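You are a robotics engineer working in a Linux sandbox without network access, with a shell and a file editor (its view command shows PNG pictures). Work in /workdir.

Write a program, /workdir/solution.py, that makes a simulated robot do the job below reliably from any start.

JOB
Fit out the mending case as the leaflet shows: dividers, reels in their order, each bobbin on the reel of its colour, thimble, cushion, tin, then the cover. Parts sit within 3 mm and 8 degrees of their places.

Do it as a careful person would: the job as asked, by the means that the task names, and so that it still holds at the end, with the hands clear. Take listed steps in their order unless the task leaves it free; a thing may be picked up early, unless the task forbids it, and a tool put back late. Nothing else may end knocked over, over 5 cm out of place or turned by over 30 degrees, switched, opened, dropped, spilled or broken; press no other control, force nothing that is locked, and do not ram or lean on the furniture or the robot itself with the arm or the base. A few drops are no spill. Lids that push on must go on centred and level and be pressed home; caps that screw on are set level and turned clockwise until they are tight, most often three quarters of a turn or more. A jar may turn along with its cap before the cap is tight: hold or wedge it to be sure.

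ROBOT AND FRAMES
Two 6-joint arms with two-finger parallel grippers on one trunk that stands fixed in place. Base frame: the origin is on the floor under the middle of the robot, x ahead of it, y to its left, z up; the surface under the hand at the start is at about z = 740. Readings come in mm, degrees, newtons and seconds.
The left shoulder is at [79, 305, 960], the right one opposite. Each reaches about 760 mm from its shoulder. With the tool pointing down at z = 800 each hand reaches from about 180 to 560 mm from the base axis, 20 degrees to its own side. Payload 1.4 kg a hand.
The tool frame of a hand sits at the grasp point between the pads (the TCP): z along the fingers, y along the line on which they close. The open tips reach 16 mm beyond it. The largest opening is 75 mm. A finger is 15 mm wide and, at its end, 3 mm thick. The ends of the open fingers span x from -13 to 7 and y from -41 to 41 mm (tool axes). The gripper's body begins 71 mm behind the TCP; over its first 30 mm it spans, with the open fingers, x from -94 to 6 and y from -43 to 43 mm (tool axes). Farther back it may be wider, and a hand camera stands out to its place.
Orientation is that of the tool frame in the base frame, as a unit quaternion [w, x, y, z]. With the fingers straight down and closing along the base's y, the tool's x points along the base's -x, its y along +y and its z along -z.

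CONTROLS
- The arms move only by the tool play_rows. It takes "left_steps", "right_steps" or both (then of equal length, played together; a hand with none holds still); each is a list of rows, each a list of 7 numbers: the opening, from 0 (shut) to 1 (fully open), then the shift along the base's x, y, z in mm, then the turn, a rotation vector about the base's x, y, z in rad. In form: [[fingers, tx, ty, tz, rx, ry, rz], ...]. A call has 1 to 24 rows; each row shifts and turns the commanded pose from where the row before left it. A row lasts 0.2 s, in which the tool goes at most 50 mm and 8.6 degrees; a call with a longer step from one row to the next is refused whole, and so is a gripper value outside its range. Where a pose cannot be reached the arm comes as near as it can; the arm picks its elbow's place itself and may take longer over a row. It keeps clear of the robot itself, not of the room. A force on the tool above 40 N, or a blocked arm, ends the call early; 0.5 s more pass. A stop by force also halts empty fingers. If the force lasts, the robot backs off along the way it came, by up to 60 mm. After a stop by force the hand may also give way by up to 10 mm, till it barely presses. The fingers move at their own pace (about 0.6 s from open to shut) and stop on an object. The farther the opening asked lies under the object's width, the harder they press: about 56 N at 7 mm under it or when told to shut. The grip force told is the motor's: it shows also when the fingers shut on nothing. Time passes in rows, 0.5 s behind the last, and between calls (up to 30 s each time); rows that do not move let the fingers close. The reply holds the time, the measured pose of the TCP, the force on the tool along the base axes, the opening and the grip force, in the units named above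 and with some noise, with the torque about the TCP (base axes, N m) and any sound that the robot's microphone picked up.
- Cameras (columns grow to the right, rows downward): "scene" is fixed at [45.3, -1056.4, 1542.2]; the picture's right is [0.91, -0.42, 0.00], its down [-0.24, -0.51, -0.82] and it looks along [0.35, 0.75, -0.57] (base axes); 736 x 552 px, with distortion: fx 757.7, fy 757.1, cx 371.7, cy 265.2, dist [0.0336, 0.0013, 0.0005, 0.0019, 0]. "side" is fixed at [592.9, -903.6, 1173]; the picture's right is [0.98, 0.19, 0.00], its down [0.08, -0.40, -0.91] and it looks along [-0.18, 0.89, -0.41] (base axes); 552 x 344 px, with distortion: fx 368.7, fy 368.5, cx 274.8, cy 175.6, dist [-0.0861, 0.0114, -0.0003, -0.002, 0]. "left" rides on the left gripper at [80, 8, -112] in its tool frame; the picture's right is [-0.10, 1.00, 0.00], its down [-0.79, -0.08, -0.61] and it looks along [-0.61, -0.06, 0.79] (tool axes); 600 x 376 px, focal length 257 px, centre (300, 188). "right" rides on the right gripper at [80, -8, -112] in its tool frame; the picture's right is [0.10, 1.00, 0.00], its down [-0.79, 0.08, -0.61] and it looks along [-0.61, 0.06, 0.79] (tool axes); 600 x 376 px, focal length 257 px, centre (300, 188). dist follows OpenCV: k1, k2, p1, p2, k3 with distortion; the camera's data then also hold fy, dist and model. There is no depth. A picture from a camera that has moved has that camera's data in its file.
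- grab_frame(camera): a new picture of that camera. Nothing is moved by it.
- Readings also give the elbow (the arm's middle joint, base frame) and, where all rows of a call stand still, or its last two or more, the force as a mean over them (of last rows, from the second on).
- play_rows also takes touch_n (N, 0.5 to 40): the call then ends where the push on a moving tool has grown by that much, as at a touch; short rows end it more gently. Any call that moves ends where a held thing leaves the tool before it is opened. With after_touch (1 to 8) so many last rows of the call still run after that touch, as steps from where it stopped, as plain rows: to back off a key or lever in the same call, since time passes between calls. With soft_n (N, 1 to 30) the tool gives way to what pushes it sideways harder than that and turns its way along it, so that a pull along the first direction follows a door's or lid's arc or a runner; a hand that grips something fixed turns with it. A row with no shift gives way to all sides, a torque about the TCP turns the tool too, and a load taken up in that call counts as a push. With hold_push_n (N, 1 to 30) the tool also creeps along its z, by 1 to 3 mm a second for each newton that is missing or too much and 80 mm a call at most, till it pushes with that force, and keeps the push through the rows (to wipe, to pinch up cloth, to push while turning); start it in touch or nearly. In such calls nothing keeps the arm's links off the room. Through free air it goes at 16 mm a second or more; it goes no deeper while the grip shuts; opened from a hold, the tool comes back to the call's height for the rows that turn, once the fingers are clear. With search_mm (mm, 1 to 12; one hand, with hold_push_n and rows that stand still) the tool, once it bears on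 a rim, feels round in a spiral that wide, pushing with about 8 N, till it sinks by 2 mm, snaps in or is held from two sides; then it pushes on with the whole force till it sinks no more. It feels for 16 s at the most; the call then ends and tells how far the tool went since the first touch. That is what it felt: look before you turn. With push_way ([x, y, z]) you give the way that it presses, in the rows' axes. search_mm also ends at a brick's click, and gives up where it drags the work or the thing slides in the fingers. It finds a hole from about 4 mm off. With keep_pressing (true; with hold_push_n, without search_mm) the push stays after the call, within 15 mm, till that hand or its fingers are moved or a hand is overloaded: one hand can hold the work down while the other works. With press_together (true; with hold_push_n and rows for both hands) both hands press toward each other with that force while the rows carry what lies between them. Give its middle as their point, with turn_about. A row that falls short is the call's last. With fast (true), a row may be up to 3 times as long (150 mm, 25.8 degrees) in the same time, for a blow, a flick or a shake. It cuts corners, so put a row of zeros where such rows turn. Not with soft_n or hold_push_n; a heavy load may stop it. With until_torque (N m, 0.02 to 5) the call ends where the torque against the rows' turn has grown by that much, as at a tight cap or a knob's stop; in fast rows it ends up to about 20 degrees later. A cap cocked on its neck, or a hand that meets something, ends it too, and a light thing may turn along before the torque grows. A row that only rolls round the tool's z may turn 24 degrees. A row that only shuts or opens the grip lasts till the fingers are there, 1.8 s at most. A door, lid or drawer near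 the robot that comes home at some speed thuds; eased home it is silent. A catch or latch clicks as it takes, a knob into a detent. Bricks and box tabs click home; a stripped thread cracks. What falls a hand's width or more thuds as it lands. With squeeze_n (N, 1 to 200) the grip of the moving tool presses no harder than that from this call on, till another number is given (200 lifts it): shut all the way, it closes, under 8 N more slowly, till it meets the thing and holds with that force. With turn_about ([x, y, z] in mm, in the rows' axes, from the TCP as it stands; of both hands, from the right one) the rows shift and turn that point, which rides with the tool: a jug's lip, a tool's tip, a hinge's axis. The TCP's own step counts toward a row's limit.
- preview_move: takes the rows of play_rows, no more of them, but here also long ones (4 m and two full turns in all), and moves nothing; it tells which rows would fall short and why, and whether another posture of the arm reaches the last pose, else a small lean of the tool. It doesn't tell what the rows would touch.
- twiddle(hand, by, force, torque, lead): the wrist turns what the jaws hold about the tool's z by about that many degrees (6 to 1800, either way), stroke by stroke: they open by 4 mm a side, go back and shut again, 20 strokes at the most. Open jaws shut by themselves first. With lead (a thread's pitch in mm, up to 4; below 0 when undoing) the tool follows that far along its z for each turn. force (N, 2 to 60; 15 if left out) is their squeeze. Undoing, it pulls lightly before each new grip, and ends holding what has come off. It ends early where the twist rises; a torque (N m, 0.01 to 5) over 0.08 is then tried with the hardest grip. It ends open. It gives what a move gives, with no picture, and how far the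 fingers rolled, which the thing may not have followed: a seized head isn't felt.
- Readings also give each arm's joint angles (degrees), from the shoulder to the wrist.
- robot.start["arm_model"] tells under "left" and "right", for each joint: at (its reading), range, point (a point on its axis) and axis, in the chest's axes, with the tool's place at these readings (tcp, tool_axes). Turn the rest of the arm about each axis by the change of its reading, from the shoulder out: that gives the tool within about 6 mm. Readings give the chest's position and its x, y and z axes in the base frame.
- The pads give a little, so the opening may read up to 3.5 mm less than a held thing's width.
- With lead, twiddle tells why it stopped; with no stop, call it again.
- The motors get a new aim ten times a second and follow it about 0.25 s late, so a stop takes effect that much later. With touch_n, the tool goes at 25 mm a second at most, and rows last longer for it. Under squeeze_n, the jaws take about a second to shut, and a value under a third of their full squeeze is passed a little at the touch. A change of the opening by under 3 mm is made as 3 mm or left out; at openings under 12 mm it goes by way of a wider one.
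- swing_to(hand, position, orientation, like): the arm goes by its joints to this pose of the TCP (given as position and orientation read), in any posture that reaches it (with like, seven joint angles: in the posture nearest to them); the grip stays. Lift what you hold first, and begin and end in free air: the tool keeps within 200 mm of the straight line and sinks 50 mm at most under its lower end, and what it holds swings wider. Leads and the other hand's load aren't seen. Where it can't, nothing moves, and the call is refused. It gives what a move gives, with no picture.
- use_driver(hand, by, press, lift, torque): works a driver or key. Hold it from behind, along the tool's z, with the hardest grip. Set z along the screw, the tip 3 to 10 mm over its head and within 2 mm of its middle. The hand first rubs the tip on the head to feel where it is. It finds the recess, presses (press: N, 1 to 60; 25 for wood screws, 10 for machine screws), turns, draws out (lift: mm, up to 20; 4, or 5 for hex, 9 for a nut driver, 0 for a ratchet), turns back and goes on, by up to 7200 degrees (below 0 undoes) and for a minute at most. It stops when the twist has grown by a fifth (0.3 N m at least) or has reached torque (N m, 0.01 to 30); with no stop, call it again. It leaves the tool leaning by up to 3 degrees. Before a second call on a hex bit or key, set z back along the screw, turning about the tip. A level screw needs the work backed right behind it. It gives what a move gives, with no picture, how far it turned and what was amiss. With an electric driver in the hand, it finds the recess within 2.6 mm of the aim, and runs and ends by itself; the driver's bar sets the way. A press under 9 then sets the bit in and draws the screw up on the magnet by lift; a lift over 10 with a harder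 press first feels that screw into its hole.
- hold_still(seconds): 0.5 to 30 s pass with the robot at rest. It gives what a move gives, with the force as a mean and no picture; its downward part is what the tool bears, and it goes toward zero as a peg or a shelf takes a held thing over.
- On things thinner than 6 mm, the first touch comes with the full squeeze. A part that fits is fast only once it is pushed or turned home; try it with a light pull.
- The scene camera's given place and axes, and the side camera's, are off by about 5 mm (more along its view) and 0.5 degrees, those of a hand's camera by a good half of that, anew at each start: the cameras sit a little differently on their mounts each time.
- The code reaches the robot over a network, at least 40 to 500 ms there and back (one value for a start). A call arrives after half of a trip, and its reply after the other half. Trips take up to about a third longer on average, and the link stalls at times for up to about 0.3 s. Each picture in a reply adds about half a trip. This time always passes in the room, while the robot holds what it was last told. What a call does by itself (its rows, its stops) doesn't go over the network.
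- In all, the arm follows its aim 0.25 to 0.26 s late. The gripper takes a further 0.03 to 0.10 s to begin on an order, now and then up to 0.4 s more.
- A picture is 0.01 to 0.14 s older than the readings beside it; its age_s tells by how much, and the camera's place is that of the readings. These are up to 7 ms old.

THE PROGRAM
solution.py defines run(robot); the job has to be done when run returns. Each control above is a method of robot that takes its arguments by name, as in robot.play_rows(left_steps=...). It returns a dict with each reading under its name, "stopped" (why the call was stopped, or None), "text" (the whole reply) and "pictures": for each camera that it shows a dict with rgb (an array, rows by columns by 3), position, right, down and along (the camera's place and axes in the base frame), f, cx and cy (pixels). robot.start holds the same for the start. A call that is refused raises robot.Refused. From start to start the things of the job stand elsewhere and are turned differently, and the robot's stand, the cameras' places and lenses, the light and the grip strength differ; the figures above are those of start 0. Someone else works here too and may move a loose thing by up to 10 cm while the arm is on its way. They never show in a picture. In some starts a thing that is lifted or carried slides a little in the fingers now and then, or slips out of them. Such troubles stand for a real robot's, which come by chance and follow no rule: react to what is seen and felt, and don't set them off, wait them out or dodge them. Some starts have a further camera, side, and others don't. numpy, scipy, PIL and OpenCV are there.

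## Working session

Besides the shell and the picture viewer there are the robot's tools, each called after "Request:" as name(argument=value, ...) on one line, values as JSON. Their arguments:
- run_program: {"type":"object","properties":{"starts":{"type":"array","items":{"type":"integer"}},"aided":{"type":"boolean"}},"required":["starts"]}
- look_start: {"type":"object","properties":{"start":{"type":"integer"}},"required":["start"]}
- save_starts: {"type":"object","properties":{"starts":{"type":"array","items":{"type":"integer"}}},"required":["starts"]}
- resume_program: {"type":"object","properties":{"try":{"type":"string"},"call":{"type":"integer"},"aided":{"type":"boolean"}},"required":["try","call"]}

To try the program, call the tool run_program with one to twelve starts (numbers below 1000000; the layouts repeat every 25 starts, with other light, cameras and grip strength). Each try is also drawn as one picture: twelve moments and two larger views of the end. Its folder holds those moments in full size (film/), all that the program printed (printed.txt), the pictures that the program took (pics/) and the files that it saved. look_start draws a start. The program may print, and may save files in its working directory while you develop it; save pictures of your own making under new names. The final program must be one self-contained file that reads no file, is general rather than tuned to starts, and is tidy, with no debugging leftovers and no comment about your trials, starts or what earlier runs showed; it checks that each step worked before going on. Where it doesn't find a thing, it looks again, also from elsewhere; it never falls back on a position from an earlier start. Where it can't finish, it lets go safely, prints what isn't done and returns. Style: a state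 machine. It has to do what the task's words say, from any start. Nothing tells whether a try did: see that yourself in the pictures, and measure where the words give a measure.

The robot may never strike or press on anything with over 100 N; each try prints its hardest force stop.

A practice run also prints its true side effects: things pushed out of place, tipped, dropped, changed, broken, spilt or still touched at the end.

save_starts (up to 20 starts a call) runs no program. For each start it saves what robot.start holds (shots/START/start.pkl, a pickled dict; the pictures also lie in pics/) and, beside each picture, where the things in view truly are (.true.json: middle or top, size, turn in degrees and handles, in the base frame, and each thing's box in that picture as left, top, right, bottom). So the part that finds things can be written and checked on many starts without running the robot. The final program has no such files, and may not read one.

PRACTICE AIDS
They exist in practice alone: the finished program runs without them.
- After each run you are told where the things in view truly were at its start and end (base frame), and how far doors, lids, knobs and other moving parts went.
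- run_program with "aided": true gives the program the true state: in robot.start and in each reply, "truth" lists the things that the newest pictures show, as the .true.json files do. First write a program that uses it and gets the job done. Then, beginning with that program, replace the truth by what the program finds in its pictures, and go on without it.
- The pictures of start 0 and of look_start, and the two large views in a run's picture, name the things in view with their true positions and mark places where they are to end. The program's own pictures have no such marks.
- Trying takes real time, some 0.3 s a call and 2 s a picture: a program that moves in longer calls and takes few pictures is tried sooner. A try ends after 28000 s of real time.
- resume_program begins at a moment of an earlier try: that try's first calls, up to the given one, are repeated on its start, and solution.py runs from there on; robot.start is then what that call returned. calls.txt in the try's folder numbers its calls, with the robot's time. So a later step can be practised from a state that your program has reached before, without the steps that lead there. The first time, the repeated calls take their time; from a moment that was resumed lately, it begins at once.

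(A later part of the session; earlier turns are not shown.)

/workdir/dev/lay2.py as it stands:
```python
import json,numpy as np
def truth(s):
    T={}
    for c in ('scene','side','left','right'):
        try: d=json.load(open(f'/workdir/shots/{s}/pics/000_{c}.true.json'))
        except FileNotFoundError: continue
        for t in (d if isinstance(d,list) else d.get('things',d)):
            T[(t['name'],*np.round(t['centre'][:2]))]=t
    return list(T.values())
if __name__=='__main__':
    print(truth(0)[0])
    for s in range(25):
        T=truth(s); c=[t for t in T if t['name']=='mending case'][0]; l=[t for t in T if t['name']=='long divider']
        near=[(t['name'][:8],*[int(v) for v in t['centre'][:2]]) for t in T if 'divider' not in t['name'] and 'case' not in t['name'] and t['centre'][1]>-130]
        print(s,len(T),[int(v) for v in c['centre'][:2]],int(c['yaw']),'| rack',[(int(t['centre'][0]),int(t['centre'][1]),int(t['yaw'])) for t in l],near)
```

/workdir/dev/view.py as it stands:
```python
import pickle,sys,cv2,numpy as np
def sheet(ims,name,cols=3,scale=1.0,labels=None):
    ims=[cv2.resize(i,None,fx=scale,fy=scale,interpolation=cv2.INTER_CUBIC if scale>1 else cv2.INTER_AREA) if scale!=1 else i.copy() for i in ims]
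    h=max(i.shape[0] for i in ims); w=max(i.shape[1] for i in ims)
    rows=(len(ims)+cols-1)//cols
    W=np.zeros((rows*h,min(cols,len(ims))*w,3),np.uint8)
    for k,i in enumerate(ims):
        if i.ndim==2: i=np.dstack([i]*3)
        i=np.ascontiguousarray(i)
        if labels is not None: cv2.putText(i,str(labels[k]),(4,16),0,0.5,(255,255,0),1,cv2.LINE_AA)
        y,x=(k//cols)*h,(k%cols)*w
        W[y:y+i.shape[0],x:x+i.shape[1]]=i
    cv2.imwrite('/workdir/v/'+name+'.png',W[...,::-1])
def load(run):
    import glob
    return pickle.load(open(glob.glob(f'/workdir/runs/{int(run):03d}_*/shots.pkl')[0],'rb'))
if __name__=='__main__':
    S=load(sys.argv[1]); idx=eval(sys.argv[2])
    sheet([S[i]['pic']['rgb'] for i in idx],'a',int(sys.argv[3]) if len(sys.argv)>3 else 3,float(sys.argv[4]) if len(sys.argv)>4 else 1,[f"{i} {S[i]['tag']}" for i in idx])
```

View /workdir/start0/pics/000_scene.png

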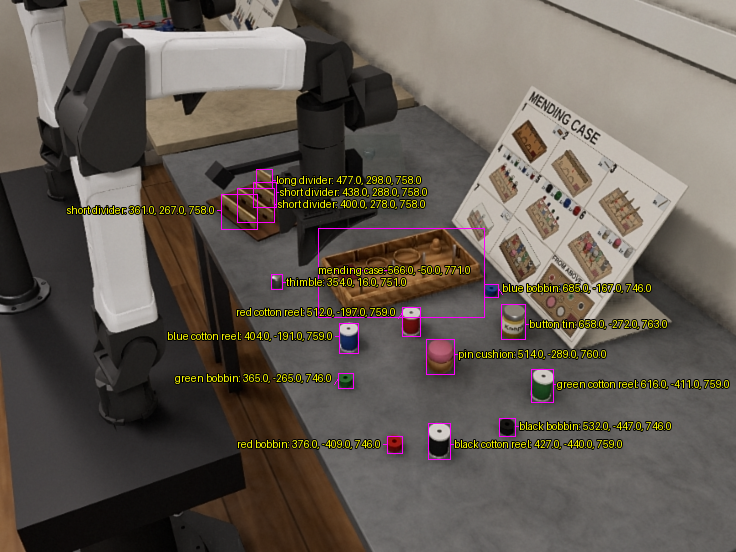

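View /workdir/v/a.png

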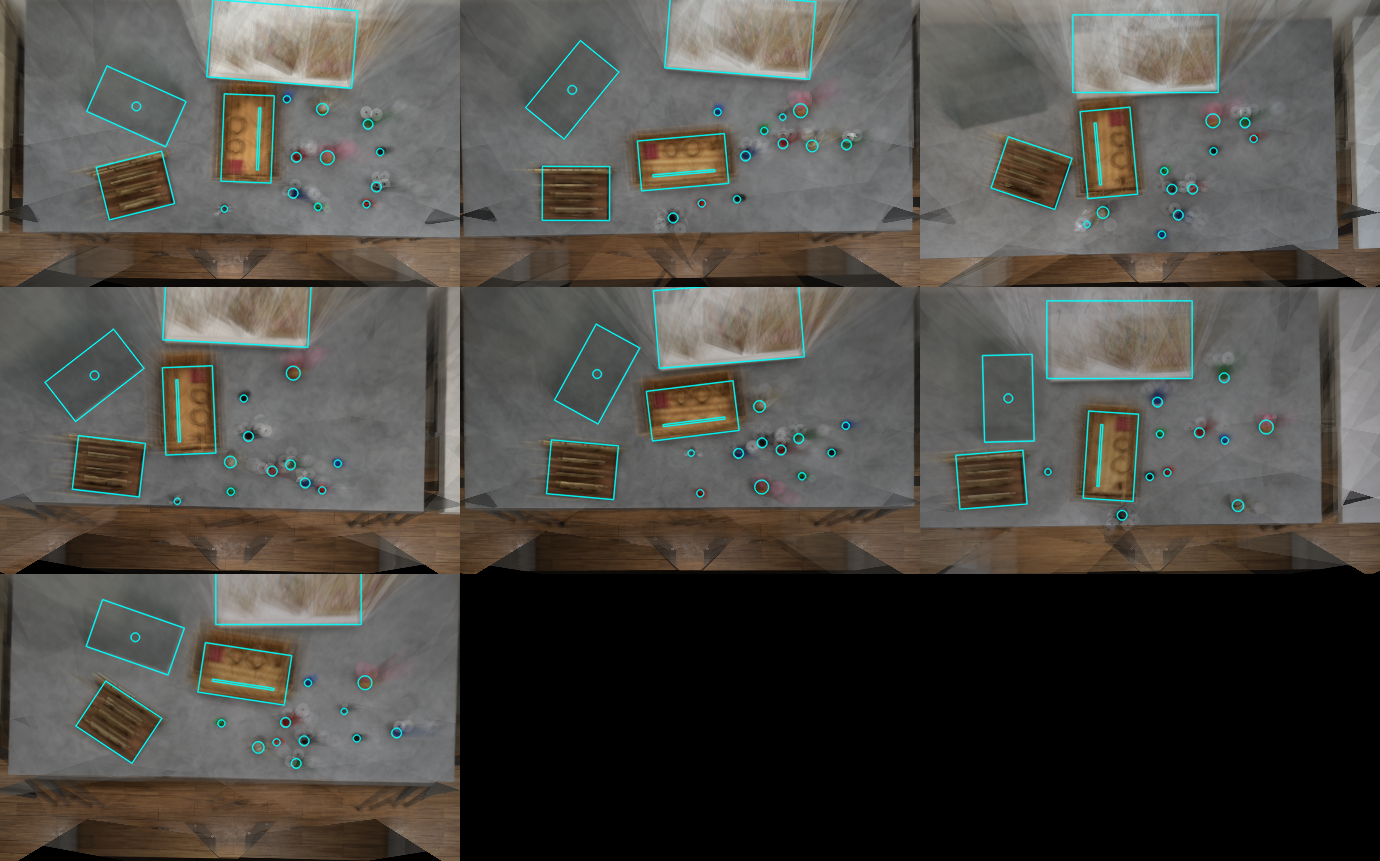

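```bash
cd /workdir/dev; python lay2.py; cat lay.py | head -40
```

```text
{'name': 'mending case', 'centre': [566.0, -50.0, 771.0], 'size': [261.0, 149.0, 62.0], 'yaw': 179.0, 'tilt': 0, 'foot_top_z': [740.0, 802.0], 'box': [333, 149, 444, 260]}
0 16 [566, -50] 179 | rack [(477, 298, -75)] [('thimble', 354, 16)]
1 16 [492, 13] 94 | rack [(463, 334, -91)] [('red bobb', 367, -40), ('blue bob', 639, -94), ('black co', 326, 46)]
2 16 [430, 22] -91 | rack [(371, 305, -105)] [('red cott', 318, 16), ('black bo', 259, 7), ('thimble', 275, -45)]
3 16 [503, 145] -88 | rack [(480, 460, -56)] [('red cott', 656, 201), ('green co', 458, -86), ('green bo', 646, 50), ('black co', 350, 68), ('thimble', 389, 196), ('button t', 341, 138)]
4 16 [665, 64] -33 | rack [(551, 340, -98)] [('black co', 470, -38), ('black bo', 450, 103)]
5 16 [571, 159] -177 | rack [(473, 406, -100)] [('red bobb', 641, 19), ('blue cot', 442, 23), ('blue bob', 392, 91), ('black co', 392, 176), ('black bo', 529, -22), ('thimble', 347, 227), ('pin cush', 573, -103)]
6 16 [534, 111] 4 | rack [(534, 323, -110)] [('blue cot', 343, -93), ('blue bob', 286, -41), ('green bo', 475, -53), ('black co', 422, -72), ('thimble', 322, 183), ('button t', 355, 134)]
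7 16 [478, 118] -17 | rack [(395, 390, -94)] [('blue bob', 278, -19), ('green bo', 388, -28), ('black co', 495, -28)]
8 16 [618, 136] 4 | rack [(506, 367, -95)] [('red cott', 442, -112), ('green bo', 376, 5), ('black co', 545, -41), ('black bo', 658, -26), ('thimble', 345, 166), ('button t', 465, 9)]
9 16 [499, 97] 5 | rack [(433, 388, -86)] [('red bobb', 317, 69), ('blue cot', 373, -77), ('green bo', 581, -47), ('black co', 481, -25), ('thimble', 281, 245), ('pin cush', 297, 141)]
10 16 [606, 48] 102 | rack [(516, 424, -86)] [('pin cush', 459, 79)]
11 16 [621, -10] 97 | rack [(504, 316, -95)] [('red bobb', 373, -33), ('thimble', 495, -8)]
12 16 [588, 84] -81 | rack [(516, 444, -93)] [('blue cot', 745, 190), ('blue bob', 453, -11), ('black co', 613, -100), ('black bo', 376, 14), ('thimble', 426, -67), ('button t', 499, -96)]
13 16 [489, 109] -5 | rack [(480, 471, -86)] [('red bobb', 439, -58), ('blue cot', 650, -31), ('green bo', 552, -39), ('black co', 311, 79), ('black bo', 426, -5), ('thimble', 443, 299)]
14 16 [566, 100] 130 | rack [(470, 437, -71)] [('red cott', 319, 23), ('green bo', 358, -104)]
15 16 [516, 144] 23 | rack [(537, 418, -101)] [('red cott', 505, -90), ('red bobb', 577, -56), ('blue cot', 661, -47), ('thimble', 466, -18)]
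16 16 [540, 110] 132 | rack [(484, 412, -96)] [('blue cot', 356, 234), ('blue bob', 364, -122), ('green co', 316, -50), ('black bo', 557, -126)]
17 16 [692, -33] 82 | rack [(596, 308, -122)] [('green bo', 544, 34), ('button t', 473, -78)]
18 16 [503, 130] 90 | rack [(516, 403, -88)] [('red bobb', 597, -126), ('blue cot', 639, -8), ('green bo', 389, 222), ('black co', 646, 80), ('black bo', 362, 38), ('thimble', 608, -76)]
19 16 [607, 112] 19 | rack [(520, 421, -95)] [('red bobb', 624, -54), ('blue cot', 731, -104), ('thimble', 426, 269), ('pin cush', 414, 135), ('button t', 501, -121)]
20 16 [526, -9] -88 | rack [(423, 289, -71)] [('blue cot', 371, -116), ('green bo', 279, -27), ('black co', 388, -24), ('black bo', 318, -103)]
21 16 [500, 74] -78 | rack [(525, 379, -81)] [('blue cot', 573, -121), ('green bo', 345, 126), ('pin cush', 685, -7), ('button t', 678, -88)]
22 16 [525, 58] -66 | rack [(419, 372, -80)] [('black bo', 551, -119), ('pin cush', 353, 154)]
23 16 [501, 99] -4 | rack [(473, 396, -93)] [('blue cot', 684, -126), ('green bo', 711, 42), ('black co', 488, -63), ('pin cush', 545, -125)]
24 16 [453, 32] -84 | rack [(413, 357, -76)] [('red cott', 298, -37), ('green bo', 320, -82), ('black co', 258, 35), ('black bo', 597, 83), ('pin cush', 594, -109)]
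from track0 import *
from view import *
ims=[]
for s in range(25):
    d=pickle.load(open(f'../shots/{s}/start.pkl','rb')); res=3.5
    a,b=np.meshgrid(np.arange(750,-650,-res),np.arange(1150,150,-res)); P=np.dstack([b,a,0*a+740])
    p=d['pictures']['scene']; T=cam_pose(p); Q=tr(inv(T),P); x=Q[...,:2]/Q[...,2:]; r2=(x**2).sum(-1,keepdims=True); x=x*(1+p['dist'][0]*r2+p['dist'][1]*r2*r2)
    u=(x*p['f']+[p['cx'],p['cy']]).astype(np.float32); im=cv2.remap(p['rgb'],u[...,0],u[...,1],cv2.INTER_LINEAR)
    for gx in range(200,1101,100):
        for gy in range(-600,701,100): cv2.circle(im,(int((750-gy)/res),int((1150-gx)/res)),1 if (gx,gy)!=(400,0) else 3,(0,255,255),-1)
    for sy in (300,-300): cv2.circle(im,(int((750-sy)/res),int((1150-60)/res)),int(700/res),(255,0,0),1)
    ims.append(im)
sheet(ims,'a',5,1,range(25))
```

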